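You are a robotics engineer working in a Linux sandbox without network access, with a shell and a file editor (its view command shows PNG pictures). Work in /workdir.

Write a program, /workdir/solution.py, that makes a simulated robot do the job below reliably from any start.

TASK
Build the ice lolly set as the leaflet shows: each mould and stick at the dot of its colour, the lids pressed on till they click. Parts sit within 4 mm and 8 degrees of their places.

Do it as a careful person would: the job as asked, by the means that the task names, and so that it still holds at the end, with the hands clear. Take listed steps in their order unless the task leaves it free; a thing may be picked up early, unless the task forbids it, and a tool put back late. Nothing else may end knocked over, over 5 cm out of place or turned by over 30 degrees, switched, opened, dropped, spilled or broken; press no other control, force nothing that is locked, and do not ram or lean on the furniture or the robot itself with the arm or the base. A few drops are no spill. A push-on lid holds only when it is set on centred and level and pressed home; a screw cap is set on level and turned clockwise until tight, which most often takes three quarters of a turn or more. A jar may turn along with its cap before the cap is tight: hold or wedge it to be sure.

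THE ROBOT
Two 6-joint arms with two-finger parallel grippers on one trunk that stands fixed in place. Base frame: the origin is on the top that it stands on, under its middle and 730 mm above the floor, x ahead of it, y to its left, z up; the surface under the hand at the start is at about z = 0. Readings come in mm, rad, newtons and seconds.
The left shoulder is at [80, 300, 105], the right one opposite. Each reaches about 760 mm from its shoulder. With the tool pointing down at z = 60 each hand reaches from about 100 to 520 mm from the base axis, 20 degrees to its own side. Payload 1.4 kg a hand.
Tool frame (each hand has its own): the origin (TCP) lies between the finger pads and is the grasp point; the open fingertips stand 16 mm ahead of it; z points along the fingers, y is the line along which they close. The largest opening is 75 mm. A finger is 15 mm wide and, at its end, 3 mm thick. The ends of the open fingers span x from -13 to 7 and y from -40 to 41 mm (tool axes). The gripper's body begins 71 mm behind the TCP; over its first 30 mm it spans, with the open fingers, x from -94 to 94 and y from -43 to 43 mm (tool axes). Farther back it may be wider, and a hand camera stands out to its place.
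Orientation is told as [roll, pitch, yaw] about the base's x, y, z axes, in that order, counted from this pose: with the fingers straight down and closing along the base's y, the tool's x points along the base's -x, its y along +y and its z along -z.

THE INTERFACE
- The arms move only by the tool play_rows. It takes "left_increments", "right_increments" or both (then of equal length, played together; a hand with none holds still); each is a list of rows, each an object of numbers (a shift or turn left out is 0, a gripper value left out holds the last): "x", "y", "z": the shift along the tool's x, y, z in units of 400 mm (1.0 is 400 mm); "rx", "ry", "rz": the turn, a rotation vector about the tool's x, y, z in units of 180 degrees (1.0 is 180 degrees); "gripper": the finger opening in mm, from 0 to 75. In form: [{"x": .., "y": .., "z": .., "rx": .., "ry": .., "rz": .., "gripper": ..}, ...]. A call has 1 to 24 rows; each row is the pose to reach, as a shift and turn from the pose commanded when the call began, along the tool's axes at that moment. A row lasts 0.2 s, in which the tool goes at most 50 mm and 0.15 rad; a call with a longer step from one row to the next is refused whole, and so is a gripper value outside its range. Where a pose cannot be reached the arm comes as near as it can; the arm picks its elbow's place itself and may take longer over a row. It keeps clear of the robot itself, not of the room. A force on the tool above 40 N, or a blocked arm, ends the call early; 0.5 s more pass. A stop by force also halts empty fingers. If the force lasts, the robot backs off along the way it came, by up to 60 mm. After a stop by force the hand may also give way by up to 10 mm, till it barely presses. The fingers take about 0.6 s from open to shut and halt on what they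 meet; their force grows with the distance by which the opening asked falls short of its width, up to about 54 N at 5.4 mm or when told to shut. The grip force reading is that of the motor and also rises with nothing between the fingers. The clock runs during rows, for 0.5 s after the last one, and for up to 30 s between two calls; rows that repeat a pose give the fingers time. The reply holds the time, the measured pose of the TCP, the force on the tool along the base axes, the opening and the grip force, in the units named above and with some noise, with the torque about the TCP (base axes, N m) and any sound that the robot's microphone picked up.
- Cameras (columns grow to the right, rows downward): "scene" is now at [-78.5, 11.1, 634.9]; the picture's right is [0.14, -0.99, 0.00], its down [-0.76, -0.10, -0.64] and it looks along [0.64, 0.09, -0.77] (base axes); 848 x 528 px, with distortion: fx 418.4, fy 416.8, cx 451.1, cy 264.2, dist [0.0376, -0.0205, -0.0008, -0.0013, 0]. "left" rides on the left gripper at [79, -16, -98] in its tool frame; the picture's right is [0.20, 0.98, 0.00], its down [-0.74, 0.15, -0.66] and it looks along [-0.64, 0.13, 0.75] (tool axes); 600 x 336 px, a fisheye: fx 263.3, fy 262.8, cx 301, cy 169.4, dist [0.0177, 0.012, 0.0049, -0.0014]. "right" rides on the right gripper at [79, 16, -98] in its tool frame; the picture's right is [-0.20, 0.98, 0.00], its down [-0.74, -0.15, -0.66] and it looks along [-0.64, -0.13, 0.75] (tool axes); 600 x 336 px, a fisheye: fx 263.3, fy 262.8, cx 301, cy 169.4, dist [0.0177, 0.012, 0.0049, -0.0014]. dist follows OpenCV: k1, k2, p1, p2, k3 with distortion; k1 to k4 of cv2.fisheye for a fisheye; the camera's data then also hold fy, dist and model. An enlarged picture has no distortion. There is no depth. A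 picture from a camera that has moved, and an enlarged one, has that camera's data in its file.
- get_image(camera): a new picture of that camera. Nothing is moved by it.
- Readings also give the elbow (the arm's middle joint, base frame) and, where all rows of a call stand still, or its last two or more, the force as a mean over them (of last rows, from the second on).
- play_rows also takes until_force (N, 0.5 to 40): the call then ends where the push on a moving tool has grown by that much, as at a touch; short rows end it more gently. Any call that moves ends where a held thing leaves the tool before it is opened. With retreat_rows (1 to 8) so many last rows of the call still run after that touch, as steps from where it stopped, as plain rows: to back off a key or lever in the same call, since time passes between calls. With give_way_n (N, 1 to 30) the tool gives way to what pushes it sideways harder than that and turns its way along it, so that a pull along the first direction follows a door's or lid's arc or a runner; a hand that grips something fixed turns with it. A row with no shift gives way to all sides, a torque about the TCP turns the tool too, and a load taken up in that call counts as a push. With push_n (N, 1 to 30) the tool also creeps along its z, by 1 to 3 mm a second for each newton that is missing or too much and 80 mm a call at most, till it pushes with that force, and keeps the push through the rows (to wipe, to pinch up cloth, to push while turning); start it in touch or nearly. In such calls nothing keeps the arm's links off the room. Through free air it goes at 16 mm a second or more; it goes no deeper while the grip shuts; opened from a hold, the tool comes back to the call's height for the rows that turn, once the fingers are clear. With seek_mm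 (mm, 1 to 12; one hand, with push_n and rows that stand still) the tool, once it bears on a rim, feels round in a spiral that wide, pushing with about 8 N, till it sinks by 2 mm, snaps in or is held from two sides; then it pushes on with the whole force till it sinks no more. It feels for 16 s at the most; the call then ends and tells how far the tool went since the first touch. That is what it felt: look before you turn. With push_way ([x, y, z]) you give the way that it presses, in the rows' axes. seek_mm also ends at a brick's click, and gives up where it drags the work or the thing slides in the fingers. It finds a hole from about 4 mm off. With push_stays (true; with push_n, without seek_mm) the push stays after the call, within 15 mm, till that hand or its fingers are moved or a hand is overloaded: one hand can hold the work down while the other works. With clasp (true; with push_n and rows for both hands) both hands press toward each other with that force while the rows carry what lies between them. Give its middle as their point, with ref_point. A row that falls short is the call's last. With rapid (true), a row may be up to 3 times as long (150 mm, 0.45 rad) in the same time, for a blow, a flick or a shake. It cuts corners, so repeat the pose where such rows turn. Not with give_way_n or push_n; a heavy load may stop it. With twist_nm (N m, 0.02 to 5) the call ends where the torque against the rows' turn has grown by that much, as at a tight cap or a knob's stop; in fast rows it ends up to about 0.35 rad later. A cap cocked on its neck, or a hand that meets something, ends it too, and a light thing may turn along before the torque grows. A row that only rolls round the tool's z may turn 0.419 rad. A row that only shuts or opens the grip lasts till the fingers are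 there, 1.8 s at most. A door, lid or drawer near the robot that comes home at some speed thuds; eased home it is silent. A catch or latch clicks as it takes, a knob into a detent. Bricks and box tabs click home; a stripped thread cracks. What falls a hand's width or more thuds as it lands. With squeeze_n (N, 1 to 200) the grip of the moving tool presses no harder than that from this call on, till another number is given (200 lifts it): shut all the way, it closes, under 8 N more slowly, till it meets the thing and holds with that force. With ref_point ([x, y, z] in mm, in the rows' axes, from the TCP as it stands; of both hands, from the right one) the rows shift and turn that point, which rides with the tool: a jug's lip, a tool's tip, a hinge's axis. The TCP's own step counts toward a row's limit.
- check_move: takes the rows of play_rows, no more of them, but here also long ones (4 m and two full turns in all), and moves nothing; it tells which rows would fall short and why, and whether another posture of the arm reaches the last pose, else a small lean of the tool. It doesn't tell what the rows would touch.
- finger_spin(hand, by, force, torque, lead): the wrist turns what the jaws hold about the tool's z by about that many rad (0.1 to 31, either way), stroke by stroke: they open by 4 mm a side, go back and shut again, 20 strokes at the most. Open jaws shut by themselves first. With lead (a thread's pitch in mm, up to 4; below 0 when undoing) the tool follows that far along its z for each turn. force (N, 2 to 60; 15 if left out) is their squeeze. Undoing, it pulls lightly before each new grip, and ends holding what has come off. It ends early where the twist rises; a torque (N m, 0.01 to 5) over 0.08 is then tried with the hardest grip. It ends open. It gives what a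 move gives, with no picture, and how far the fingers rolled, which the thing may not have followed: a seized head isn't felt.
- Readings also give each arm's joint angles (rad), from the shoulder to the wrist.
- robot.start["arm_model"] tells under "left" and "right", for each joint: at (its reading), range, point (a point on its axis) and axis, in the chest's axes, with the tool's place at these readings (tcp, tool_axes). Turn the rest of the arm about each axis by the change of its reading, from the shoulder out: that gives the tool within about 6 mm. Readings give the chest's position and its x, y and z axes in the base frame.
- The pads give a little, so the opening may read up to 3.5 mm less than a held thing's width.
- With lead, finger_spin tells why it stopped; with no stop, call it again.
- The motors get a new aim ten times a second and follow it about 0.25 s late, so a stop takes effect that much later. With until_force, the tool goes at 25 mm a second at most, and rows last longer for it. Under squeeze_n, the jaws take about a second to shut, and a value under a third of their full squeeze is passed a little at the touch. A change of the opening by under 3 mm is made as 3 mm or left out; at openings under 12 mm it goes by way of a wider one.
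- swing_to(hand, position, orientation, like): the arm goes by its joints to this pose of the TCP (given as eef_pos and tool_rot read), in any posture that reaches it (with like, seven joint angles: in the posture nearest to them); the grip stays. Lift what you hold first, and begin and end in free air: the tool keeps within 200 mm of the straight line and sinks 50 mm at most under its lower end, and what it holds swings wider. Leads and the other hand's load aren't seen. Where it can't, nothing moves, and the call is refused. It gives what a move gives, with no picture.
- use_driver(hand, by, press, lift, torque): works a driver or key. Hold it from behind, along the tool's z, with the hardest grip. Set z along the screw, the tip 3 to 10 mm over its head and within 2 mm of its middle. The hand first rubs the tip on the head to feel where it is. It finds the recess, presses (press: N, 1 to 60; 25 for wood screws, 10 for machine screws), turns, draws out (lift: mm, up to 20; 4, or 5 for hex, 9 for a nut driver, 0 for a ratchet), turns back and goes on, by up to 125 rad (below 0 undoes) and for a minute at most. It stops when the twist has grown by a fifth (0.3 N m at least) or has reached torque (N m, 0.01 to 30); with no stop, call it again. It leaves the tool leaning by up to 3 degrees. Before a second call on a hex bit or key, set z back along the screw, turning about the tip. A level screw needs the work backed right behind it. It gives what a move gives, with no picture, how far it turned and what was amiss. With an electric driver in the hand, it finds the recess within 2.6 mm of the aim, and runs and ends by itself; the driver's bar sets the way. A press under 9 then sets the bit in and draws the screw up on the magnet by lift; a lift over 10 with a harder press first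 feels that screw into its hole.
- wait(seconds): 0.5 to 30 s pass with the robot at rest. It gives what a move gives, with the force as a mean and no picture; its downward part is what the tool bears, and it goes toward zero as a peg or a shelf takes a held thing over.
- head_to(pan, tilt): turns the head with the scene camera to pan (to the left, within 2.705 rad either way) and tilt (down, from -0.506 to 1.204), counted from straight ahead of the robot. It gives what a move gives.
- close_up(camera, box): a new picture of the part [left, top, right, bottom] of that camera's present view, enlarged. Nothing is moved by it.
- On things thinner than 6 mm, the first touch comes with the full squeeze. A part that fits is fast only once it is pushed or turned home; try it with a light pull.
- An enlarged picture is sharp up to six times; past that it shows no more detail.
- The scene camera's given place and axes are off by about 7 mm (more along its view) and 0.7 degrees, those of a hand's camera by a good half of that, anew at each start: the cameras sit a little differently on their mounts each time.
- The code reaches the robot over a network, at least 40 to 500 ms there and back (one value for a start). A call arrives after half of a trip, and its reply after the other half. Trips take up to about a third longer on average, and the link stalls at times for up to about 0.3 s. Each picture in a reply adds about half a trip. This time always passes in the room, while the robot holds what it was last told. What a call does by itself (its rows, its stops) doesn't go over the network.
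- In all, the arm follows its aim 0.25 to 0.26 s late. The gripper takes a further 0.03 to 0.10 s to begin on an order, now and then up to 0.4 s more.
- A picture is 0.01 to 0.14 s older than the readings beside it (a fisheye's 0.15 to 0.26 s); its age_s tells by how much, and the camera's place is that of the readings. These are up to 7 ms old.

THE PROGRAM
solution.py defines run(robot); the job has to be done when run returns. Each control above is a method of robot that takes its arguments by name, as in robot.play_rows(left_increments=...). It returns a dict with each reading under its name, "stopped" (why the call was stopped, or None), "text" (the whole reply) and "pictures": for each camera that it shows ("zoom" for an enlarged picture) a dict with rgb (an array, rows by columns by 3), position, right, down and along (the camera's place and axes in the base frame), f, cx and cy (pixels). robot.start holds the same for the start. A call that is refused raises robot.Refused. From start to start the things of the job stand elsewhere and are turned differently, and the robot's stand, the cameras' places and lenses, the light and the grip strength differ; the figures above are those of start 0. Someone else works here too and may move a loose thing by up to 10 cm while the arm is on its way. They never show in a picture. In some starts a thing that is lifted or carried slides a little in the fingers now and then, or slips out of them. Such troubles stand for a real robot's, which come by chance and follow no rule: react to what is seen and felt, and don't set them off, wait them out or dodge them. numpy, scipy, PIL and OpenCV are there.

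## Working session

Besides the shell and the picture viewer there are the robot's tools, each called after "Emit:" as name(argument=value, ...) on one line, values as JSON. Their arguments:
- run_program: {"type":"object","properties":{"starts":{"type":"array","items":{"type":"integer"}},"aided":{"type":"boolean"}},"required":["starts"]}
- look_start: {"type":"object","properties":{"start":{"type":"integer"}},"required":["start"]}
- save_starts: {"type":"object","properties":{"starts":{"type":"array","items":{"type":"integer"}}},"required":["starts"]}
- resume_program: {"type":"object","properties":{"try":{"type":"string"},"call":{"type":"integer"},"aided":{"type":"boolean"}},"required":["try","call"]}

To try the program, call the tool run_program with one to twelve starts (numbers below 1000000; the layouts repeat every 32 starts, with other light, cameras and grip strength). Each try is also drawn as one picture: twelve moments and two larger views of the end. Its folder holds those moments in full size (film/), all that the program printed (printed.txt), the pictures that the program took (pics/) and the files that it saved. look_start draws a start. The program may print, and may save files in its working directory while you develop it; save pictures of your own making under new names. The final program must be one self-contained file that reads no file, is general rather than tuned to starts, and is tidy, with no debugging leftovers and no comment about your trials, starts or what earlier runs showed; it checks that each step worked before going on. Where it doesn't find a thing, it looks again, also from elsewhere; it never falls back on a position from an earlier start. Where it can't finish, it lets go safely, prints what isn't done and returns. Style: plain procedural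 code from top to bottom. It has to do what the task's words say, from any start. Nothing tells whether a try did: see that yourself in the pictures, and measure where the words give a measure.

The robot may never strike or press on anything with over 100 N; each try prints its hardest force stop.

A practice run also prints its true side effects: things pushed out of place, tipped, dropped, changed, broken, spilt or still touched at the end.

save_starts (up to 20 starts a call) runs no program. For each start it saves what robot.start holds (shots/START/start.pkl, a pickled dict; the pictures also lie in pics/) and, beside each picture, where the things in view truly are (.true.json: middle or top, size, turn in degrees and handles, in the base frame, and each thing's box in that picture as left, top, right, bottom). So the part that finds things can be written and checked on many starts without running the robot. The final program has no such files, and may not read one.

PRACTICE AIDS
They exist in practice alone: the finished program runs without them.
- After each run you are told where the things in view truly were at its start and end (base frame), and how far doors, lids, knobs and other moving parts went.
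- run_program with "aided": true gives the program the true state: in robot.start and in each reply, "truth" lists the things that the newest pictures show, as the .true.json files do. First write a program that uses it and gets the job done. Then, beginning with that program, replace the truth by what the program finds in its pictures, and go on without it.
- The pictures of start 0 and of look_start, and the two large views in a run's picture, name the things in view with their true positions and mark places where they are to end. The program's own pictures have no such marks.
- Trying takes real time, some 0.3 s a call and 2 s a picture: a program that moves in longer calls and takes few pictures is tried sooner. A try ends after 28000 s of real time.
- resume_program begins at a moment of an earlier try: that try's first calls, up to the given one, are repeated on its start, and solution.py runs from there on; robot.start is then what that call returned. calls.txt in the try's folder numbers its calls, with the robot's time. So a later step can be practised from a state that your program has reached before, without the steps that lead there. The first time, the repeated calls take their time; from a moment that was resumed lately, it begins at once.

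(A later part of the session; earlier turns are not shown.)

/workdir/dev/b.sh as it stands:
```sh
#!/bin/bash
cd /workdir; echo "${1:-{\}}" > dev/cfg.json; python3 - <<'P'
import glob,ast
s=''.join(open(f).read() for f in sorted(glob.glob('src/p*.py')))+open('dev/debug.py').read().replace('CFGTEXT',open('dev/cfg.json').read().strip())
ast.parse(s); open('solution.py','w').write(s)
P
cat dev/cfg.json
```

```bash
cd /workdir; cut -c1-200 runs/055_start137/log.txt
```

```text
[547 0s 385r] PLAN white lid [651.5 323.8   7.5] yaw 66.4 tilt 0.0 m 0.99/214 x None left cost 11.5 skew 5 tilt 42 ['28 [ 0.   9.7 18.5] [ 0.  -0.7 -0.7]'] 
[547 0s 385r]     route left 58 gaps 35 5 5 [ 0.1  0.9  0.9  0.8 -0.4 -0.5]
[550 764s 389r]     settle (3, 2) x 2 z 55.5 left [2.8 1.1 5.9] 0.8deg F [-6.6 -1.1 -1.9]
[552 764s 391r]   look come_to hand [ 1.2 -0.7  3.9  0.  -0.3  0. ] | [-0.1  0.  -0.1  0.1  0.2 -0. ] | lid 0.90/317
[553 766s 391r]     settle (1.5, 3) x 1 z 42.5 left [0.3 1.  0.6] 0.2deg F [5.1 1.  2.3]
[556 770s 393r]     settle (1.1, 4) x 3 z 18.5 left [0.5 0.6 0.7] 0.3deg F [-9.4 -2.5 -2.3]
[557 772s 394r]     fingers 0 45 -> 27.0 40.8
[560 774s 397r]   look see_held hand [ 0.4  0.6  1.2 -0.1 -0.2  0.1] | [ 0.2 -0.8  2.2 -1.5 -1.   1.9] | lid 0.74/209
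[560 774s 401r]     route left 114 gaps 5 5 45 [-1.3 -0.1  2.3  0.3  0.   0.1]
[563 792s 411r]     settle (1.5, 3) x 1 z 25.3 left [0.6 0.  0.5] 0.1deg F [0.6 1.3 1.8]
[566 795s 413r]     settle (1, 3) x 3 z 17.3 left [-1.   3.3 -4.5] 1.2deg F [-1.2  2.4  0.4]
[567 796s 413r]     fingers 37.0 -> 37.2 0.1
[570 798s 416r]   look leave hand [ 1.9 -3.4  3.7 -0.1 -0.   0.2] | [ 0.6 -4.  -0.   0.2  0.1 -0. ] | lid 0.50/290
[570 798s 416r] FORGET leave white lid [157.3 -45.2   7.5] yaw 19.4 tilt 0.2 m 0.50/290
[571 798s 417r]     route left 57 gaps 50 28 28 [ 0.  -0.6  1.2  1.4  0.   0. ]
[574 805s 421r]   stand [ 0.  -0.   0.   0.   0.  -0.1] 0.27
[577 805s 424r] survey ('scene',) missing []
[577 805s 424r]     white lid [157.4 -45.3   7.5] yaw 19.5 tilt 0.0 m 1.00/209
[578 805s 425r] PLAN white lid [157.4 -45.3   7.5] yaw 19.5 tilt 0.0 m 1.00/209 x -60 left cost 2.6 skew 0 tilt 10 ['48 [ 0.2  0.  21.1] [ 0.2  0.  -1. ]'] 
[578 805s 425r]     route left 79 gaps 27 17 17 [-1.5  0.4  1.6  1.2  0.2 -1.3]
[581 817s 429r]     settle (3, 2) x 1 z 58.1 left [-1.2  0.3 -0.3] 0.1deg F [ 0.5 -2.1  0.6]
[583 817s 431r]   look come_to hand [-3.  -1.5 -3.4  0.  -0.   0. ] | [-2.3 -1.2  0.4 -0.6  0.7 -0.3] | lid 1.00/148
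[584 820s 431r]     settle (1.5, 3) x 1 z 45.5 left [ 0.4 -0.3  0.3] 0.5deg F [-0.1 -1.8  0.7]
[585 821s 432r]     settle (1.1, 4) x 1 z 21.5 left [0.  0.2 0.8] 0.2deg F [0.1 1.1 1.2]
[586 823s 433r]     fingers 0 45 -> 47.1 40.6
[589 825s 436r]   look see_held hand [-0.1 -1.3  0.2 -0.1 -0.   0.3] | [ 2.  -0.6 -0.6 -0.   0.4  0.2] | lid 1.00/155
[589 825s 436r]     route left 132 gaps 18 18 22 [-0.3  0.2  1.6  1.3 -0.2  1.9]
[594 839s 447r]   stand [-0.1 -0.   0.   0.   0.  -0. ] 0.26
[596 839s 450r]   look aim hand [-1.3  0.1 -0.7  0.2 -0.6  0.2] | [-0.1  0.1  0.2  0.3 -0.1  0.2] [-0.   0.1 -0.   0.  -0.   0. ] | lid 0.92/211 base 0.51/394 deck 0.95/605 mould 0.73/51 mould 0.70/10
[597 843s 451r]     settle (2, 2) x 1 z 119.8 left [-0.7  1.6 -0.4] 0.2deg F [ 1.2 -1.   1.5]
[600 846s 453r]     settle (1.2, 3) x 3 z 110.8 left [1.  0.2 1.4] 0.2deg F [-2.2  1.5 -2.5]
[602 846s 455r]   look aim hand [-1.6 -0.  -0.2  0.  -0.1  0.1] | [ 0.1 -0.  -0.1  0.  -0.1  0. ] [ 0. -0. -0.  0.  0.  0.] | lid 0.95/212 base 0.60/399 deck 0.95/548 mould 0.73/51 mould 0.56/82 mould
[608 854s 459r]     settle (0.6, 7) x 6 z 107.7 left [-0.3 -0.5  0.1] 0.2deg F [-0.5  0.5 -0.8]
[611 858s 463r]     press 8 moved [0.  0.  0.1] high 1.4 clicks 4
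[612 861s 466r]    TEXT ['heard: snap']
[613 863s 468r]     press 22 moved [ 0.4  0.2 -1.7] high -0.3 clicks 5
[614 865s 469r]     fingers 57.0 -> 57.0 0.1
[617 867s 471r]   look place hand [-1.5  0.6  0.2 -0.1 -0.1 -0. ] | [-0.6 -0.2  0.3  0.3 -0.2  0.2] | lid 0.98/302 mould 0.50/54
[617 867s 472r] PLACED white lid [380.7 127.1  88.8] yaw -89.6 tilt 0.4 m 0.98/302 off [ 0.2 -1.4  0.3]
[617 867s 472r] END NoneType: None

[617 867s 472r] PRINT seated 13 calls 617 real 472
```

```bash
cd /workdir; dev/b.sh '{"keep":1}'; df -h /workdir | tail -1; du -sh runs
```

```text
{"keep":1}
/dev/vda        252G   16G   66G  19% /
14G	runs
```

Emit:
run_program(starts=[139,140,141,142,143,144,145,146,147,148,161,169])

```text
start 139: the program ran to its end; ended at 1026 s after 834 calls; force stops 0; side effects: none; picture: runs/056_start139/film.png
truly, at the start (base frame, mm): lolly stand base middle [380.0, 0.0, 13.0], turned -90.0 degrees; end frame middle [415.0, -346.0, 43.0], turned 1.0 degrees; end frame middle [480.0, -344.0, 43.0], turned 1.0 degrees; mould deck middle [382.0, -251.0, 24.0], turned 1.0 degrees; lolly mould middle [390.0, 368.0, 47.0], turned 0.0 degrees; lolly stick middle [443.0, 294.0, 58.0], turned 0.0 degrees; lolly mould middle [498.0, 368.0, 47.0], turned 0.0 degrees; lolly stick middle [337.0, 294.0, 58.0], turned 0.0 degrees; lolly mould middle [336.0, 368.0, 47.0], turned 0.0 degrees; lolly stick middle [499.0, 294.0, 58.0], turned 0.0 degrees; lolly mould middle [436.0, 441.0, 38.0], turned -33.0 degrees; lolly stick middle [391.0, 294.0, 58.0], turned 0.0 degrees; lolly mould middle [255.0, 442.0, 38.0], turned -33.0 degrees; lolly stick middle [283.0, 294.0, 58.0], turned 0.0 degrees; lolly filler middle [504.0, -96.0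, 32.0], turned 126.0 degrees; drip lid middle [336.0, 216.0, 17.0], turned 0.0 degrees
truly, at the end (base frame, mm): lolly stand base middle [380.0, 0.0, 13.0], turned -90.0 degrees; end frame middle [380.0, 132.0, 46.0], turned 90.0 degrees; end frame middle [380.0, -132.0, 46.0], turned 90.0 degrees; mould deck middle [379.0, 1.0, 65.0], turned -90.0 degrees; lolly mould middle [379.0, 101.0, 50.0], turned -90.0 degrees; lolly stick middle [379.0, 101.0, 85.0], turned -90.0 degrees; lolly mould middle [379.0, 60.0, 50.0], turned -90.0 degrees; lolly stick middle [379.0, 60.0, 85.0], turned -90.0 degrees; lolly mould middle [380.0, 21.0, 50.0], turned -90.0 degrees; lolly stick middle [379.0, 21.0, 85.0], turned -90.0 degrees; lolly mould middle [379.0, -19.0, 50.0], turned -90.0 degrees; lolly stick middle [379.0, -19.0, 85.0], turned -89.0 degrees; lolly mould middle [379.0, -59.0, 50.0], turned -90.0 degrees; lolly stick middle [379.0, -59.0, 85.0], turned -91.0 degrees; lolly filler middle [379.0, -102.0, 66.0], turned 138.0 degrees; drip lid middle [379.0, -59.0, 89.0], turned -91.0 degrees
The set is built.
seated 19 calls 834 real 980

start 140: the program ran to its end; ended at 879 s after 787 calls; force stops 0; side effects: none; picture: runs/056_start140/film.png
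truly, at the start (base frame, mm): lolly stand base middle [372.0, 12.0, 13.0], turned -89.0 degrees; end frame middle [411.0, -334.0, 43.0], turned -4.0 degrees; end frame middle [476.0, -338.0, 43.0], turned -4.0 degrees; mould deck middle [387.0, -236.0, 24.0], turned -4.0 degrees; lolly mould middle [390.0, 368.0, 47.0], turned 0.0 degrees; lolly stick middle [443.0, 294.0, 58.0], turned 0.0 degrees; lolly mould middle [539.0, 345.0, 38.0], turned -160.0 degrees; lolly stick middle [337.0, 294.0, 58.0], turned 0.0 degrees; lolly mould middle [336.0, 368.0, 47.0], turned 0.0 degrees; lolly stick middle [499.0, 294.0, 58.0], turned 0.0 degrees; lolly mould middle [444.0, 368.0, 47.0], turned 0.0 degrees; lolly stick middle [391.0, 294.0, 58.0], turned 0.0 degrees; lolly mould middle [223.0, 352.0, 38.0], turned -120.0 degrees; lolly stick middle [283.0, 294.0, 58.0], turned 0.0 degrees; lolly filler middle [335.0, -367.0, 41.0], turned 38.0 degrees; drip lid middle [336.0, 216.0, 17.0], turned 0.0 degrees
truly, at the end (base frame, mm): lolly stand base middle [372.0, 12.0, 13.0], turned -89.0 degrees; end frame middle [369.0, 144.0, 46.0], turned 91.0 degrees; end frame middle [373.0, -120.0, 46.0], turned 91.0 degrees; mould deck middle [371.0, 13.0, 65.0], turned -89.0 degrees; lolly mould middle [369.0, 113.0, 50.0], turned -89.0 degrees; lolly stick middle [369.0, 113.0, 85.0], turned -88.0 degrees; lolly mould middle [370.0, 73.0, 50.0], turned 91.0 degrees; lolly stick middle [369.0, 73.0, 85.0], turned -89.0 degrees; lolly mould middle [371.0, 33.0, 50.0], turned -89.0 degrees; lolly stick middle [371.0, 33.0, 85.0], turned -90.0 degrees; lolly mould middle [371.0, -7.0, 50.0], turned -89.0 degrees; lolly stick middle [371.0, -7.0, 85.0], turned -89.0 degrees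; lolly mould middle [372.0, -47.0, 50.0], turned 91.0 degrees; lolly stick middle [372.0, -47.0, 85.0], turned -89.0 degrees; lolly filler middle [372.0, -89.0, 66.0], turned -151.0 degrees; drip lid middle [371.0, -7.0, 89.0], turned -89.0 degrees
The set is built.
seated 19 calls 787 real 881

start 141: the program ran to its end; ended at 932 s after 956 calls; force stops 0; side effects: none; picture: runs/056_start141/film.png
truly, at the start (base frame, mm): lolly stand base middle [413.0, 6.0, 13.0], turned -77.0 degrees; end frame middle [416.0, -339.0, 43.0], turned 2.0 degrees; end frame middle [481.0, -336.0, 43.0], turned 2.0 degrees; mould deck middle [382.0, -244.0, 24.0], turned 2.0 degrees; lolly mould middle [390.0, 368.0, 47.0], turned 0.0 degrees; lolly stick middle [443.0, 294.0, 58.0], turned 0.0 degrees; lolly mould middle [566.0, 314.0, 38.0], turned 103.0 degrees; lolly stick middle [337.0, 294.0, 58.0], turned 0.0 degrees; lolly mould middle [341.0, 418.0, 38.0], turned -179.0 degrees; lolly stick middle [499.0, 294.0, 58.0], turned 0.0 degrees; lolly mould middle [476.0, 450.0, 38.0], turned -137.0 degrees; lolly stick middle [391.0, 294.0, 58.0], turned 0.0 degrees; lolly mould middle [282.0, 368.0, 47.0], turned 0.0 degrees; lolly stick middle [283.0, 294.0, 58.0], turned 0.0 degrees; lolly filler middle [601.0, -276.0, 32.0], turned -118.0 degrees; drip lid middle [336.0, 216.0, 17.0], turned 0.0 degrees
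truly, at the end (base frame, mm): lolly stand base middle [413.0, 6.0, 13.0], turned -77.0 degrees; end frame middle [384.0, 135.0, 46.0], turned 103.0 degrees; end frame middle [442.0, -123.0, 46.0], turned 103.0 degrees; mould deck middle [412.0, 7.0, 65.0], turned -77.0 degrees; lolly mould middle [390.0, 104.0, 50.0], turned -77.0 degrees; lolly stick middle [390.0, 104.0, 85.0], turned -77.0 degrees; lolly mould middle [399.0, 65.0, 50.0], turned 103.0 degrees; lolly stick middle [398.0, 65.0, 85.0], turned -77.0 degrees; lolly mould middle [408.0, 26.0, 50.0], turned 103.0 degrees; lolly stick middle [408.0, 27.0, 85.0], turned -78.0 degrees; lolly mould middle [417.0, -13.0, 50.0], turned 103.0 degrees; lolly stick middle [417.0, -12.0, 85.0], turned -77.0 degrees; lolly mould middle [426.0, -52.0, 50.0], turned -77.0 degrees; lolly stick middle [427.0, -52.0, 85.0], turned -78.0 degrees; lolly filler middle [434.0, -93.0, 66.0], turned -34.0 degrees; drip lid middle [417.0, -13.0, 89.0], turned -77.0 degrees
Trying again: the white lid does not go in
Trying again: the white lid does not go in
The set is built.
seated 19 calls 956 real 1005

start 142: the program ran to its end; ended at 936 s after 863 calls; force stops 0; side effects: none; picture: runs/056_start142/film.png
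truly, at the start (base frame, mm): lolly stand base middle [393.0, -5.0, 13.0], turned -85.0 degrees; end frame middle [379.0, -340.0, 43.0], turned -8.0 degrees; end frame middle [443.0, -349.0, 43.0], turned -8.0 degrees; mould deck middle [362.0, -241.0, 24.0], turned -8.0 degrees; lolly mould middle [390.0, 368.0, 47.0], turned 0.0 degrees; lolly stick middle [443.0, 294.0, 58.0], turned 0.0 degrees; lolly mould middle [533.0, 439.0, 11.0], turned 66.0 degrees; lolly stick middle [337.0, 294.0, 58.0], turned 0.0 degrees; lolly mould middle [336.0, 368.0, 47.0], turned 0.0 degrees; lolly stick middle [499.0, 294.0, 58.0], turned 0.0 degrees; lolly mould middle [444.0, 368.0, 47.0], turned 0.0 degrees; lolly stick middle [391.0, 294.0, 58.0], turned 0.0 degrees; lolly mould middle [259.0, 447.0, 38.0], turned -153.0 degrees; lolly stick middle [283.0, 294.0, 58.0], turned 0.0 degrees; lolly filler middle [546.0, -305.0, 32.0], turned -53.0 degrees; drip lid middle [335.0, 249.0, 17.0], turned 81.0 degrees
truly, at the end (base frame, mm): lolly stand base middle [393.0, -5.0, 13.0], turned -85.0 degrees; end frame middle [404.0, -136.0, 46.0], turned -85.0 degrees; end frame middle [382.0, 127.0, 46.0], turned 95.0 degrees; mould deck middle [393.0, -4.0, 65.0], turned -85.0 degrees; lolly mould middle [384.0, 95.0, 50.0], turned -85.0 degrees; lolly stick middle [384.0, 95.0, 85.0], turned -84.0 degrees; lolly mould middle [387.0, 56.0, 50.0], turned -85.0 degrees; lolly stick middle [387.0, 56.0, 85.0], turned -86.0 degrees; lolly mould middle [391.0, 16.0, 50.0], turned -85.0 degrees; lolly stick middle [390.0, 16.0, 85.0], turned -85.0 degrees; lolly mould middle [394.0, -24.0, 50.0], turned -85.0 degrees; lolly stick middle [394.0, -24.0, 85.0], turned -85.0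 degrees; lolly mould middle [398.0, -64.0, 50.0], turned 95.0 degrees; lolly stick middle [397.0, -63.0, 85.0], turned -85.0 degrees; lolly filler middle [402.0, -106.0, 66.0], turned 20.0 degrees; drip lid middle [391.0, 16.0, 89.0], turned 95.0 degrees
Trying again: the white lid does not go in
The set is built.
seated 19 calls 863 real 972

start 143: the program ran to its end; ended at 845 s after 791 calls; force stops 0; side effects: none; picture: runs/056_start143/film.png
truly, at the start (base frame, mm): lolly stand base middle [372.0, 7.0, 13.0], turned -94.0 degrees; end frame middle [413.0, -325.0, 43.0], turned 13.0 degrees; end frame middle [476.0, -311.0, 43.0], turned 13.0 degrees; mould deck middle [362.0, -238.0, 24.0], turned 13.0 degrees; lolly mould middle [390.0, 368.0, 47.0], turned 0.0 degrees; lolly stick middle [443.0, 294.0, 58.0], turned 0.0 degrees; lolly mould middle [478.0, 432.0, 38.0], turned 95.0 degrees; lolly stick middle [337.0, 294.0, 58.0], turned 0.0 degrees; lolly mould middle [336.0, 368.0, 47.0], turned 0.0 degrees; lolly stick middle [499.0, 294.0, 58.0], turned 0.0 degrees; lolly mould middle [444.0, 368.0, 47.0], turned 0.0 degrees; lolly stick middle [391.0, 294.0, 58.0], turned 0.0 degrees; lolly mould middle [226.0, 397.0, 38.0], turned -159.0 degrees; lolly stick middle [283.0, 294.0, 58.0], turned 0.0 degrees; lolly filler middle [475.0, 50.0, 32.0], turned -141.0 degrees; drip lid middle [336.0, 216.0, 17.0], turned 0.0 degrees
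truly, at the end (base frame, mm): lolly stand base middle [372.0, 7.0, 13.0], turned -94.0 degrees; end frame middle [381.0, 138.0, 46.0], turned 86.0 degrees; end frame middle [362.0, -125.0, 46.0], turned 86.0 degrees; mould deck middle [371.0, 7.0, 65.0], turned -94.0 degrees; lolly mould middle [378.0, 107.0, 50.0], turned -94.0 degrees; lolly stick middle [377.0, 107.0, 85.0], turned -94.0 degrees; lolly mould middle [375.0, 67.0, 50.0], turned 86.0 degrees; lolly stick middle [374.0, 67.0, 85.0], turned -93.0 degrees; lolly mould middle [372.0, 27.0, 50.0], turned -94.0 degrees; lolly stick middle [372.0, 27.0, 85.0], turned -94.0 degrees; lolly mould middle [369.0, -13.0, 50.0], turned -94.0 degrees; lolly stick middle [369.0, -12.0, 85.0], turned -93.0 degrees; lolly mould middle [367.0, -53.0, 50.0], turned 86.0 degrees; lolly stick middle [366.0, -53.0, 85.0], turned -93.0 degrees; lolly filler middle [364.0, -95.0, 66.0], turned -153.0 degrees; drip lid middle [369.0, -13.0, 89.0], turned -94.0 degrees
The set is built.
seated 19 calls 791 real 911

start 144: the program ran to its end; ended at 897 s after 860 calls; force stops 0; side effects: none; picture: runs/056_start144/film.png
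truly, at the start (base frame, mm): lolly stand base middle [330.0, 50.0, 13.0], turned -90.0 degrees; end frame middle [370.0, -266.0, 43.0], turned 0.0 degrees; end frame middle [435.0, -266.0, 43.0], turned 0.0 degrees; mould deck middle [340.0, -170.0, 24.0], turned 0.0 degrees; lolly mould middle [309.0, 390.0, 47.0], turned -63.0 degrees; lolly stick middle [393.0, 344.0, 58.0], turned 0.0 degrees; lolly mould middle [529.0, 495.0, 11.0], turned 4.0 degrees; lolly stick middle [287.0, 344.0, 58.0], turned 0.0 degrees; lolly mould middle [309.0, 497.0, 11.0], turned -94.0 degrees; lolly stick middle [449.0, 344.0, 58.0], turned 0.0 degrees; lolly mould middle [394.0, 418.0, 47.0], turned 0.0 degrees; lolly stick middle [341.0, 344.0, 58.0], turned 0.0 degrees; lolly mould middle [232.0, 418.0, 47.0], turned 0.0 degrees; lolly stick middle [233.0, 344.0, 58.0], turned 0.0 degrees; lolly filler middle [355.0, -350.0, 32.0], turned -81.0 degrees; drip lid middle [286.0, 266.0, 17.0], turned 0.0 degrees
truly, at the end (base frame, mm): lolly stand base middle [330.0, 50.0, 13.0], turned -90.0 degrees; end frame middle [330.0, 182.0, 46.0], turned 90.0 degrees; end frame middle [330.0, -82.0, 46.0], turned 90.0 degrees; mould deck middle [331.0, 49.0, 65.0], turned -90.0 degrees; lolly mould middle [331.0, 149.0, 50.0], turned -90.0 degrees; lolly stick middle [331.0, 149.0, 85.0], turned -90.0 degrees; lolly mould middle [331.0, 109.0, 50.0], turned -90.0 degrees; lolly stick middle [331.0, 108.0, 85.0], turned -90.0 degrees; lolly mould middle [331.0, 69.0, 50.0], turned -90.0 degrees; lolly stick middle [331.0, 69.0, 85.0], turned -89.0 degrees; lolly mould middle [331.0, 29.0, 50.0], turned -90.0 degrees; lolly stick middle [331.0, 29.0, 85.0], turned -89.0 degrees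; lolly mould middle [331.0, -11.0, 50.0], turned -90.0 degrees; lolly stick middle [331.0, -11.0, 85.0], turned -90.0 degrees; lolly filler middle [332.0, -53.0, 66.0], turned 9.0 degrees; drip lid middle [331.0, -11.0, 89.0], turned -90.0 degrees
The set is built.
seated 19 calls 860 real 948

start 145: the program ran to its end; ended at 1163 s after 791 calls; force stops 0; side effects: none; picture: runs/056_start145/film.png
truly, at the start (base frame, mm): lolly stand base middle [382.0, 9.0, 13.0], turned -93.0 degrees; end frame middle [409.0, -317.0, 43.0], turned 5.0 degrees; end frame middle [474.0, -312.0, 43.0], turned 5.0 degrees; mould deck middle [371.0, -224.0, 24.0], turned 5.0 degrees; lolly mould middle [390.0, 368.0, 47.0], turned 0.0 degrees; lolly stick middle [443.0, 294.0, 58.0], turned 0.0 degrees; lolly mould middle [589.0, 383.0, 11.0], turned 35.0 degrees; lolly stick middle [337.0, 294.0, 58.0], turned 0.0 degrees; lolly mould middle [336.0, 368.0, 47.0], turned 0.0 degrees; lolly stick middle [499.0, 294.0, 58.0], turned 0.0 degrees; lolly mould middle [440.0, 431.0, 38.0], turned -156.0 degrees; lolly stick middle [391.0, 294.0, 58.0], turned 0.0 degrees; lolly mould middle [282.0, 434.0, 38.0], turned 69.0 degrees; lolly stick middle [283.0, 294.0, 58.0], turned 0.0 degrees; lolly filler middle [308.0, -293.0, 41.0], turned -85.0 degrees; drip lid middle [336.0, 216.0, 17.0], turned 0.0 degrees
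truly, at the end (base frame, mm): lolly stand base middle [382.0, 9.0, 13.0], turned -93.0 degrees; end frame middle [376.0, -122.0, 46.0], turned 87.0 degrees; end frame middle [388.0, 141.0, 46.0], turned 87.0 degrees; mould deck middle [381.0, 10.0, 65.0], turned -93.0 degrees; lolly mould middle [386.0, 110.0, 50.0], turned -93.0 degrees; lolly stick middle [386.0, 110.0, 85.0], turned -92.0 degrees; lolly mould middle [384.0, 70.0, 50.0], turned -93.0 degrees; lolly stick middle [384.0, 70.0, 85.0], turned -92.0 degrees; lolly mould middle [382.0, 30.0, 50.0], turned -93.0 degrees; lolly stick middle [382.0, 30.0, 85.0], turned -92.0 degrees; lolly mould middle [380.0, -10.0, 50.0], turned 87.0 degrees; lolly stick middle [380.0, -9.0, 85.0], turned -92.0 degrees; lolly mould middle [379.0, -50.0, 50.0], turned -93.0 degrees; lolly stick middle [379.0, -50.0, 85.0], turned -93.0 degrees; lolly filler middle [376.0, -92.0, 66.0], turned 100.0 degrees; drip lid middle [380.0, -10.0, 89.0], turned -92.0 degrees
The set is built.
seated 19 calls 791 real 1043

start 146: the program ran to its end; ended at 1176 s after 804 calls; force stops 0; side effects: none; picture: runs/056_start146/film.png
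truly, at the start (base frame, mm): lolly stand base middle [389.0, -7.0, 13.0], turned -88.0 degrees; end frame middle [387.0, -358.0, 43.0], turned -9.0 degrees; end frame middle [452.0, -368.0, 43.0], turned -9.0 degrees; mould deck middle [372.0, -258.0, 24.0], turned -9.0 degrees; lolly mould middle [374.0, 441.0, 38.0], turned 93.0 degrees; lolly stick middle [443.0, 294.0, 58.0], turned 0.0 degrees; lolly stick middle [337.0, 294.0, 58.0], turned 0.0 degrees; lolly mould middle [336.0, 368.0, 47.0], turned 0.0 degrees; lolly stick middle [499.0, 294.0, 58.0], turned 0.0 degrees; lolly mould middle [459.0, 441.0, 11.0], turned -98.0 degrees; lolly stick middle [391.0, 294.0, 58.0], turned 0.0 degrees; lolly mould middle [229.0, 377.0, 38.0], turned 65.0 degrees; lolly stick middle [283.0, 294.0, 58.0], turned 0.0 degrees; lolly filler middle [493.0, -349.0, 41.0], turned -102.0 degrees; drip lid middle [336.0, 216.0, 17.0], turned 0.0 degrees; drip lid middle [390.0, 216.0, 17.0], turned 0.0 degrees
truly, at the end (base frame, mm): lolly stand base middle [389.0, -7.0, 13.0], turned -88.0 degrees; end frame middle [384.0, 125.0, 46.0], turned 92.0 degrees; end frame middle [394.0, -139.0, 46.0], turned 92.0 degrees; mould deck middle [390.0, -7.0, 65.0], turned -88.0 degrees; lolly mould middle [385.0, 92.0, 50.0], turned -88.0 degrees; lolly stick middle [386.0, 92.0, 85.0], turned -87.0 degrees; lolly mould middle [388.0, 52.0, 50.0], turned 92.0 degrees; lolly stick middle [388.0, 52.0, 85.0], turned -87.0 degrees; lolly mould middle [389.0, 13.0, 50.0], turned -88.0 degrees; lolly stick middle [389.0, 13.0, 85.0], turned -87.0 degrees; lolly mould middle [391.0, -28.0, 50.0], turned -88.0 degrees; lolly stick middle [391.0, -28.0, 85.0], turned -88.0 degrees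; lolly mould middle [392.0, -68.0, 50.0], turned -88.0 degrees; lolly stick middle [392.0, -68.0, 85.0], turned -88.0 degrees; lolly filler middle [394.0, -110.0, 66.0], turned -30.0 degrees; drip lid middle [385.0, 92.0, 89.0], turned 93.0 degrees
Trying again: something is in the way of the white lid
The set is built.
seated 19 calls 804 real 1051

start 147: the program ran to its end; ended at 878 s after 830 calls; force stops 0; side effects: none; picture: runs/056_start147/film.png
truly, at the start (base frame, mm): lolly stand base middle [416.0, 10.0, 13.0], turned -86.0 degrees; end frame middle [420.0, -316.0, 43.0], turned 0.0 degrees; end frame middle [485.0, -316.0, 43.0], turned 0.0 degrees; mould deck middle [390.0, -220.0, 24.0], turned 0.0 degrees; lolly mould middle [382.0, 434.0, 38.0], turned -101.0 degrees; lolly stick middle [445.0, 294.0, 58.0], turned 0.0 degrees; lolly mould middle [524.0, 396.0, 47.0], turned 59.0 degrees; lolly stick middle [337.0, 294.0, 58.0], turned 0.0 degrees; lolly mould middle [365.0, 384.0, 47.0], turned -18.0 degrees; lolly stick middle [497.0, 294.0, 58.0], turned 0.0 degrees; lolly mould middle [444.0, 368.0, 47.0], turned 0.0 degrees; lolly stick middle [391.0, 294.0, 58.0], turned 0.0 degrees; lolly mould middle [218.0, 436.0, 38.0], turned -8.0 degrees; lolly stick middle [282.0, 294.0, 58.0], turned 0.0 degrees; lolly filler middle [291.0, -404.0, 32.0], turned -162.0 degrees; drip lid middle [336.0, 216.0, 17.0], turned 0.0 degrees
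truly, at the end (base frame, mm): lolly stand base middle [416.0, 10.0, 13.0], turned -86.0 degrees; end frame middle [425.0, -122.0, 46.0], turned 94.0 degrees; end frame middle [406.0, 141.0, 46.0], turned 94.0 degrees; mould deck middle [416.0, 9.0, 65.0], turned -86.0 degrees; lolly mould middle [410.0, 108.0, 50.0], turned 94.0 degrees; lolly stick middle [410.0, 108.0, 85.0], turned -86.0 degrees; lolly mould middle [411.0, 69.0, 50.0], turned 94.0 degrees; lolly stick middle [411.0, 70.0, 85.0], turned -86.0 degrees; lolly mould middle [414.0, 29.0, 50.0], turned -86.0 degrees; lolly stick middle [414.0, 29.0, 85.0], turned -86.0 degrees; lolly mould middle [417.0, -11.0, 50.0], turned -86.0 degrees; lolly stick middle [417.0, -10.0, 85.0], turned -87.0 degrees; lolly mould middle [420.0, -51.0, 50.0], turned -86.0 degrees; lolly stick middle [420.0, -51.0, 85.0], turned -87.0 degrees; lolly filler middle [423.0, -93.0, 66.0], turned 9.0 degrees; drip lid middle [417.0, -11.0, 89.0], turned -86.0 degrees
The set is built.
seated 19 calls 830 real 910

start 148: the program ran to its end; ended at 1438 s after 1194 calls; force stops 0; side effects: none; picture: runs/056_start148/film.png
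truly, at the start (base frame, mm): lolly stand base middle [403.0, -2.0, 13.0], turned -106.0 degrees; end frame middle [399.0, -338.0, 43.0], turned -7.0 degrees; end frame middle [463.0, -346.0, 43.0], turned -7.0 degrees; mould deck middle [381.0, -239.0, 24.0], turned -7.0 degrees; lolly mould middle [384.0, 453.0, 38.0], turned 158.0 degrees; lolly stick middle [443.0, 294.0, 58.0], turned 0.0 degrees; lolly mould middle [462.0, 441.0, 38.0], turned 103.0 degrees; lolly stick middle [337.0, 294.0, 58.0], turned 0.0 degrees; lolly mould middle [336.0, 368.0, 47.0], turned 0.0 degrees; lolly stick middle [499.0, 294.0, 58.0], turned 0.0 degrees; lolly mould middle [444.0, 368.0, 47.0], turned 0.0 degrees; lolly stick middle [391.0, 294.0, 58.0], turned 0.0 degrees; lolly mould middle [316.0, 442.0, 38.0], turned 154.0 degrees; lolly stick middle [283.0, 294.0, 58.0], turned 0.0 degrees; lolly filler middle [640.0, -291.0, 32.0], turned -64.0 degrees; drip lid middle [336.0, 216.0, 17.0], turned 0.0 degrees
truly, at the end (base frame, mm): lolly stand base middle [403.0, -2.0, 13.0], turned -106.0 degrees; end frame middle [439.0, 125.0, 46.0], turned 74.0 degrees; end frame middle [366.0, -129.0, 46.0], turned 74.0 degrees; mould deck middle [403.0, -3.0, 65.0], turned -106.0 degrees; lolly mould middle [431.0, 93.0, 50.0], turned 74.0 degrees; lolly stick middle [443.0, 294.0, 58.0], turned 0.0 degrees; lolly mould middle [420.0, 54.0, 50.0], turned 74.0 degrees; lolly stick middle [336.0, 294.0, 58.0], turned 0.0 degrees; lolly mould middle [409.0, 16.0, 50.0], turned -106.0 degrees; lolly stick middle [498.0, 294.0, 58.0], turned 0.0 degrees; lolly mould middle [398.0, -23.0, 50.0], turned -106.0 degrees; lolly stick middle [390.0, 294.0, 58.0], turned 0.0 degrees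; lolly mould middle [387.0, -61.0, 50.0], turned -106.0 degrees; lolly stick middle [282.0, 294.0, 58.0], turned 0.0 degrees; lolly filler middle [640.0, -291.0, 32.0], turned -64.0 degrees; drip lid middle [398.0, -23.0, 89.0], turned 74.0 degrees
Trying again: the white lid does not go in
Trying again: the stand is not to be seen
Trying again: the stand is not to be seen
Trying again: the stand is not to be seen
Trying again: the left arm was stopped: out of reach
Trying again: the stand is not to be seen
Trying again: the stand is not to be seen
Trying again: the stand is not to be seen
Trying again: the stand is not to be seen
Trying again: the stand is not to be seen
Trying again: the stand is not to be seen
Trying again: the stand is not to be seen
Trying again: the stand is not to be seen
Trying again: the stand is not to be seen
Trying again: the stand is not to be seen
Trying again: the stand is not to be seen
Trying again: the stand is not to be seen
Trying again: the stand is not to be seen
Trying again: the stand is not to be seen
Trying again: the stand is not to be seen
Trying again: the stand is not to be seen
Trying again: the stand is not to be seen
Trying again: the stand is not to be seen
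Trying again: the stand is not to be seen
Trying again: the stand is not to be seen
Trying again: the stand is not to be seen
Trying again: the stand is not to be seen
Trying again: the stand is not to be seen
Trying again: the stand is not to be seen
Trying again: the stand is not to be seen
Trying again: the stand is not to be seen
Trying again: the stand is not to be seen
Trying again: the stand is not to be seen
Trying again: the stand is not to be seen
Trying again: the stand is not to be seen
Trying again: the stand is not to be seen
Trying again: the stand is not to be seen
Trying again: the stand is not to be seen
Trying again: the stand is not to be seen
Trying again: the stand is not to be seen
Trying again: the stand is not to be seen
Trying again: the stand is not to be seen
Trying again: the stand is not to be seen
Trying again: the stand is not to be seen
Trying again: the stand is not to be seen
Not in place: purple stick, yellow stick, red stick, orange stick, green stick, pink filler, white lid, white lid
seated 11 calls 1194 real 1433

start 161: the program ran to its end; ended at 1309 s after 995 calls; force stops 0; side effects: none; picture: runs/056_start161/film.png
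truly, at the start (base frame, mm): lolly stand base middle [331.0, 42.0, 13.0], turned -79.0 degrees; end frame middle [370.0, -266.0, 43.0], turned 0.0 degrees; end frame middle [435.0, -266.0, 43.0], turned 0.0 degrees; mould deck middle [340.0, -170.0, 24.0], turned 0.0 degrees; lolly mould middle [360.0, 466.0, 38.0], turned -90.0 degrees; lolly stick middle [393.0, 344.0, 58.0], turned 0.0 degrees; lolly mould middle [527.0, 409.0, 38.0], turned -147.0 degrees; lolly stick middle [287.0, 344.0, 58.0], turned 0.0 degrees; lolly mould middle [280.0, 500.0, 38.0], turned -67.0 degrees; lolly stick middle [449.0, 344.0, 58.0], turned 0.0 degrees; lolly mould middle [394.0, 418.0, 47.0], turned 0.0 degrees; lolly stick middle [341.0, 344.0, 58.0], turned 0.0 degrees; lolly mould middle [233.0, 489.0, 11.0], turned -89.0 degrees; lolly stick middle [233.0, 344.0, 58.0], turned 0.0 degrees; lolly filler middle [281.0, -351.0, 32.0], turned 62.0 degrees; drip lid middle [282.0, 291.0, 17.0], turned -12.0 degrees
truly, at the end (base frame, mm): lolly stand base middle [331.0, 42.0, 13.0], turned -79.0 degrees; end frame middle [357.0, -88.0, 46.0], turned -79.0 degrees; end frame middle [305.0, 171.0, 46.0], turned 101.0 degrees; mould deck middle [332.0, 41.0, 65.0], turned -79.0 degrees; lolly mould middle [313.0, 139.0, 50.0], turned -79.0 degrees; lolly stick middle [313.0, 139.0, 85.0], turned -78.0 degrees; lolly mould middle [321.0, 100.0, 50.0], turned 101.0 degrees; lolly stick middle [321.0, 99.0, 85.0], turned -78.0 degrees; lolly mould middle [328.0, 60.0, 50.0], turned -79.0 degrees; lolly stick middle [328.0, 60.0, 85.0], turned -77.0 degrees; lolly mould middle [336.0, 21.0, 50.0], turned -79.0 degrees; lolly stick middle [337.0, 21.0, 85.0], turned -79.0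 degrees; lolly mould middle [344.0, -18.0, 50.0], turned 101.0 degrees; lolly stick middle [344.0, -18.0, 85.0], turned -79.0 degrees; lolly filler middle [353.0, -59.0, 66.0], turned -115.0 degrees; drip lid middle [344.0, -18.0, 89.0], turned -79.0 degrees
Trying again: the white lid does not go in
Trying again: no lid can be taken hold of
Trying again: the white lid is not where it was
Trying again: the left arm was stopped: out of reach
The set is built.
seated 19 calls 995 real 1194

start 169: the program ran to its end; ended at 1081 s after 781 calls; force stops 0; side effects: none; picture: runs/056_start169/film.png
truly, at the start (base frame, mm): lolly stand base middle [380.0, 63.0, 13.0], turned -90.0 degrees; end frame middle [393.0, -276.0, 43.0], turned 7.0 degrees; end frame middle [457.0, -267.0, 43.0], turned 7.0 degrees; mould deck middle [351.0, -184.0, 24.0], turned 7.0 degrees; lolly mould middle [390.0, 418.0, 47.0], turned 0.0 degrees; lolly stick middle [443.0, 344.0, 58.0], turned 0.0 degrees; lolly mould middle [593.0, 417.0, 11.0], turned 171.0 degrees; lolly stick middle [337.0, 344.0, 58.0], turned 0.0 degrees; lolly mould middle [336.0, 418.0, 47.0], turned 0.0 degrees; lolly stick middle [499.0, 344.0, 58.0], turned 0.0 degrees; lolly mould middle [409.0, 481.0, 38.0], turned 116.0 degrees; lolly stick middle [391.0, 344.0, 58.0], turned 0.0 degrees; lolly mould middle [270.0, 468.0, 38.0], turned 128.0 degrees; lolly stick middle [283.0, 344.0, 58.0], turned 0.0 degrees; lolly filler middle [494.0, -55.0, 32.0], turned 151.0 degrees; drip lid middle [336.0, 266.0, 17.0], turned 0.0 degrees
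truly, at the end (base frame, mm): lolly stand base middle [380.0, 63.0, 13.0], turned -90.0 degrees; end frame middle [379.0, -69.0, 46.0], turned 90.0 degrees; end frame middle [380.0, 195.0, 46.0], turned 90.0 degrees; mould deck middle [380.0, 62.0, 65.0], turned -90.0 degrees; lolly mould middle [381.0, 162.0, 50.0], turned -90.0 degrees; lolly stick middle [381.0, 163.0, 85.0], turned -90.0 degrees; lolly mould middle [380.0, 123.0, 50.0], turned 90.0 degrees; lolly stick middle [380.0, 123.0, 85.0], turned -91.0 degrees; lolly mould middle [379.0, 82.0, 50.0], turned -90.0 degrees; lolly stick middle [380.0, 83.0, 85.0], turned -90.0 degrees; lolly mould middle [379.0, 42.0, 50.0], turned 90.0 degrees; lolly stick middle [379.0, 42.0, 85.0], turned -90.0 degrees; lolly mould middle [379.0, 2.0, 50.0], turned 90.0 degrees; lolly stick middle [379.0, 2.0, 85.0], turned -91.0 degrees; lolly filler middle [380.0, -39.0, 66.0], turned 144.0 degrees; drip lid middle [379.0, 2.0, 89.0], turned -91.0 degrees
The set is built.
seated 19 calls 781 real 1003
```

```bash
cd /workdir; grep -n "PLACED\|FAILED\|PRINT\|stand \[" runs/056_start148/log.txt | cut -c1-170 | head -70
```

```text
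39:[49 73s 76r] calibrated left zero [-0.3 -0.3  0.   1.1 -0.6  0.3] mount [-1.9 -5.9  3.3 -0.2 -0.2 -0.1] stand [ 2.1 19.6 -0.1  0.2  0.6  0.1]
40:[51 73s 78r]   stand [ 0. -0. -0.  0.  0.  0.] 0.76
59:[80 126s 115r] calibrated right zero [-1.3 -0.4 -0.1 -1.9  0.2 -0.1] mount [-2.2  1.2  0.2 -0.3 -0.3 -0.2] stand [ 6.4 -0.5  0.3  0.7 -0.3  0.6]
60:[82 126s 118r]   stand [-0. -0. -0.  0.  0.  0.] 0.76
70:[98 146s 137r]   stand [-0.  0.  0.  0.  0.  0.] 0.71
79:[117 162s 154r] PLACED blue frame [450.1 111.8  45.9] yaw 74.3 tilt 0.5 m 0.96/223 off [-0.3  0.  -0.1]
89:[133 182s 173r]   stand [-0.1  0.1  0.   0.   0.  -0. ] 0.70
98:[147 193s 188r] PLACED blue frame [ 374.4 -141.    45.8] yaw -106.4 tilt 0.2 m 0.96/190 off [-0.4 -0.3 -0.2]
108:[163 212s 209r]   stand [-0.1  0.1 -0.   0.   0.  -0. ] 0.42
118:[183 228s 226r] PLACED blue deck [412.3 -15.2  65.2] yaw -106.7 tilt 0.1 m 0.98/2141 off [0.2 0.  0.2]
129:[201 255s 249r]   stand [-0.   0.1  0.   0.   0.  -0. ] 0.43
141:[219 270s 268r] PLACED yellow mould [406.3 -34.5  50. ] yaw -105.9 tilt 0.2 m 0.84/200 off [ 0.3 -0.2  0.5]
151:[235 291s 289r]   stand [ 0.1 -1.1 -0.   0.   0.  -0. ] 0.28
163:[254 307s 309r] PLACED red mould [416.2   3.8  49.9] yaw -106.5 tilt 0.3 m 0.80/235 off [ 0.7 -1.6  0.4]
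173:[271 332s 331r]   stand [-0.1  0.2  0.   0.   0.  -0. ] 0.38
185:[292 350s 353r] PLACED orange mould [428.9  42.2  49.6] yaw 73.9 tilt 0.6 m 0.82/261 off [ 0.5 -0.6  0.1]
195:[309 374s 378r]   stand [ 0. -0.  0. -0.  0. -0.] 0.37
207:[327 390s 396r] PLACED purple mould [393.7 -73.3  49.8] yaw -106.8 tilt 0.6 m 0.94/214 off [ 1.  -1.1  0.3]
217:[343 416s 420r]   stand [-0.2  1.1  0.   0.   0.   0.3] 0.38
219:[346 418s 424r]   stand [-0.  0.  0.  0.  0. -0.] 0.35
234:[369 445s 456r] PLACED green mould [440.2  80.1  49.5] yaw 74.7 tilt 0.5 m 0.78/204 off [ 0.9 -0.5 -0.1]
244:[385 467s 477r]   stand [-0.1 -0.5  0.   0.   0.  -0.4] 0.23
255:[406 491s 503r] PLACED white lid [394.  -73.4  89.3] yaw -106.8 tilt 0.5 m 0.90/281 off [ 1.3 -0.5  0.9]
265:[421 510s 523r]   stand [-0.   1.2  0.   0.   0.   0.3] 0.23
286:[468 567s 591r] FAILED white lid [405.2 -34.2 114.7] yaw 73.9 tilt 0.4 m 0.96/185 off [ 0.5 -0.7 26.2]
287:[468 567s 591r] PRINT Trying again: the white lid does not go in
290:[474 570s 598r]   stand [-0.1  0.2  0.   0.   0.  -0. ] 0.19
301:[496 595s 624r] PLACED white lid [406.6 -35.2  88.7] yaw 73.5 tilt 0.4 m 0.97/286 off [1.  1.5 0.2]
311:[513 615s 644r]   stand [-0.   0.1 -0.   0.   0.   0. ] 0.19
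330:[554 665s 702r] PLACED white lid [418.9   2.5  88.3] yaw 73.8 tilt 1.0 m 0.98/290 off [ 1.3 -0.8 -0.2]
340:[571 688s 724r] FAILED white lid [436.1  43.4 112.8] yaw -105.7 tilt 0.4 m 0.73/240 off [-3.   8.8 24.2]
341:[571 688s 724r] PRINT Trying again: the stand is not to be seen
344:[577 692s 731r] FAILED white lid [431.2  41.1 114.4] yaw -107.3 tilt 0.0 m 0.86/217 off [ 0.7  4.9 25.9]
345:[577 692s 731r] PRINT Trying again: the stand is not to be seen
348:[583 696s 738r] FAILED white lid [432.6  39.4 118.8] yaw -107.0 tilt 0.3 m 0.86/218 off [ 1.9  6.5 30.3]
349:[583 696s 738r] PRINT Trying again: the stand is not to be seen
353:[589 712s 756r] PRINT Trying again: the left arm was stopped: out of reach
369:[617 745s 790r]   stand [-0.  -2.1 -0.  -0.   0.   1. ] 0.20
371:[620 747s 794r] FAILED white lid [426.8  43.5 110.3] yaw -106.3 tilt 0.7 m 0.73/152 off [-0.4  0.  21.8]
372:[620 747s 794r] PRINT Trying again: the stand is not to be seen
375:[626 751s 801r] FAILED white lid [431.8  39.6 117.8] yaw -107.0 tilt 0.5 m 0.82/202 off [ 1.9  5.6 29.3]
376:[626 751s 801r] PRINT Trying again: the stand is not to be seen
379:[632 755s 807r] FAILED white lid [431.4  39.8 115.8] yaw -106.8 tilt 0.2 m 0.83/191 off [ 1.9  5.9 27.3]
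380:[632 755s 807r] PRINT Trying again: the stand is not to be seen
396:[659 790s 833r] FAILED white lid [427.5  40.5 113.8] yaw 72.4 tilt 0.3 m 0.95/266 off [ 2.2  0.7 25.3]
397:[659 790s 833r] PRINT Trying again: the stand is not to be seen
400:[665 794s 839r]   stand [-0.1 -2.4 -0.   0.   0.   1.2] 0.20
402:[668 796s 843r] FAILED white lid [427.6  41.7 110.8] yaw 73.8 tilt 0.6 m 0.91/245 off [ 1.1  0.6 22.4]
403:[668 796s 843r] PRINT Trying again: the stand is not to be seen
406:[674 800s 849r]   stand [-0.1 -2.4 -0.   0.   0.   1.2] 0.19
408:[677 801s 852r] FAILED white lid [427.1  42.1 110.7] yaw 73.8 tilt 0.5 m 0.92/245 off [ 0.8 -0.2 22.2]
409:[677 801s 852r] PRINT Trying again: the stand is not to be seen
425:[706 846s 892r] FAILED white lid [433.   40.9 115.3] yaw -107.8 tilt 0.0 m 0.99/143 off [ 0.4  7.1 26.8]
426:[706 846s 892r] PRINT Trying again: the stand is not to be seen
429:[712 850s 898r] FAILED white lid [431.9  41.1 113. ] yaw -107.2 tilt 0.0 m 0.90/258 off [ 0.5  5.8 24.5]
430:[712 850s 898r] PRINT Trying again: the stand is not to be seen
433:[718 854s 904r] FAILED white lid [431.7  41.2 113.7] yaw -107.1 tilt 0.2 m 0.90/258 off [ 0.5  5.6 25.2]
434:[718 854s 904r] PRINT Trying again: the stand is not to be seen
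450:[747 899s 945r] FAILED white lid [431.1  40.8 116.4] yaw -107.3 tilt 0.1 m 0.98/147 off [ 1.   5.2 27.9]
451:[747 899s 945r] PRINT Trying again: the stand is not to be seen
454:[753 903s 952r] FAILED white lid [431.5  40.4 117.8] yaw -107.2 tilt 0.4 m 0.88/254 off [ 1.3  5.5 29.3]
455:[753 903s 952r] PRINT Trying again: the stand is not to be seen
458:[759 907s 958r] FAILED white lid [431.7  40.6 117.7] yaw -107.1 tilt 0.4 m 0.89/253 off [ 1.1  5.8 29.2]
459:[759 907s 958r] PRINT Trying again: the stand is not to be seen
475:[789 951s 997r] FAILED white lid [428.5  40.4 114.8] yaw 72.4 tilt 0.2 m 0.99/301 off [ 2.1  2.3 26.3]
476:[789 951s 997r] PRINT Trying again: the stand is not to be seen
479:[795 955s 1003r] FAILED white lid [430.2  40.9 115.7] yaw 72.8 tilt 0.2 m 0.92/255 off [ 1.1  3.8 27.2]
480:[795 955s 1003r] PRINT Trying again: the stand is not to be seen
483:[801 959s 1009r] FAILED white lid [430.5  41.1 114.8] yaw 72.7 tilt 0.1 m 0.93/259 off [ 0.9  4.3 26.3]
484:[801 959s 1009r] PRINT Trying again: the stand is not to be seen
```

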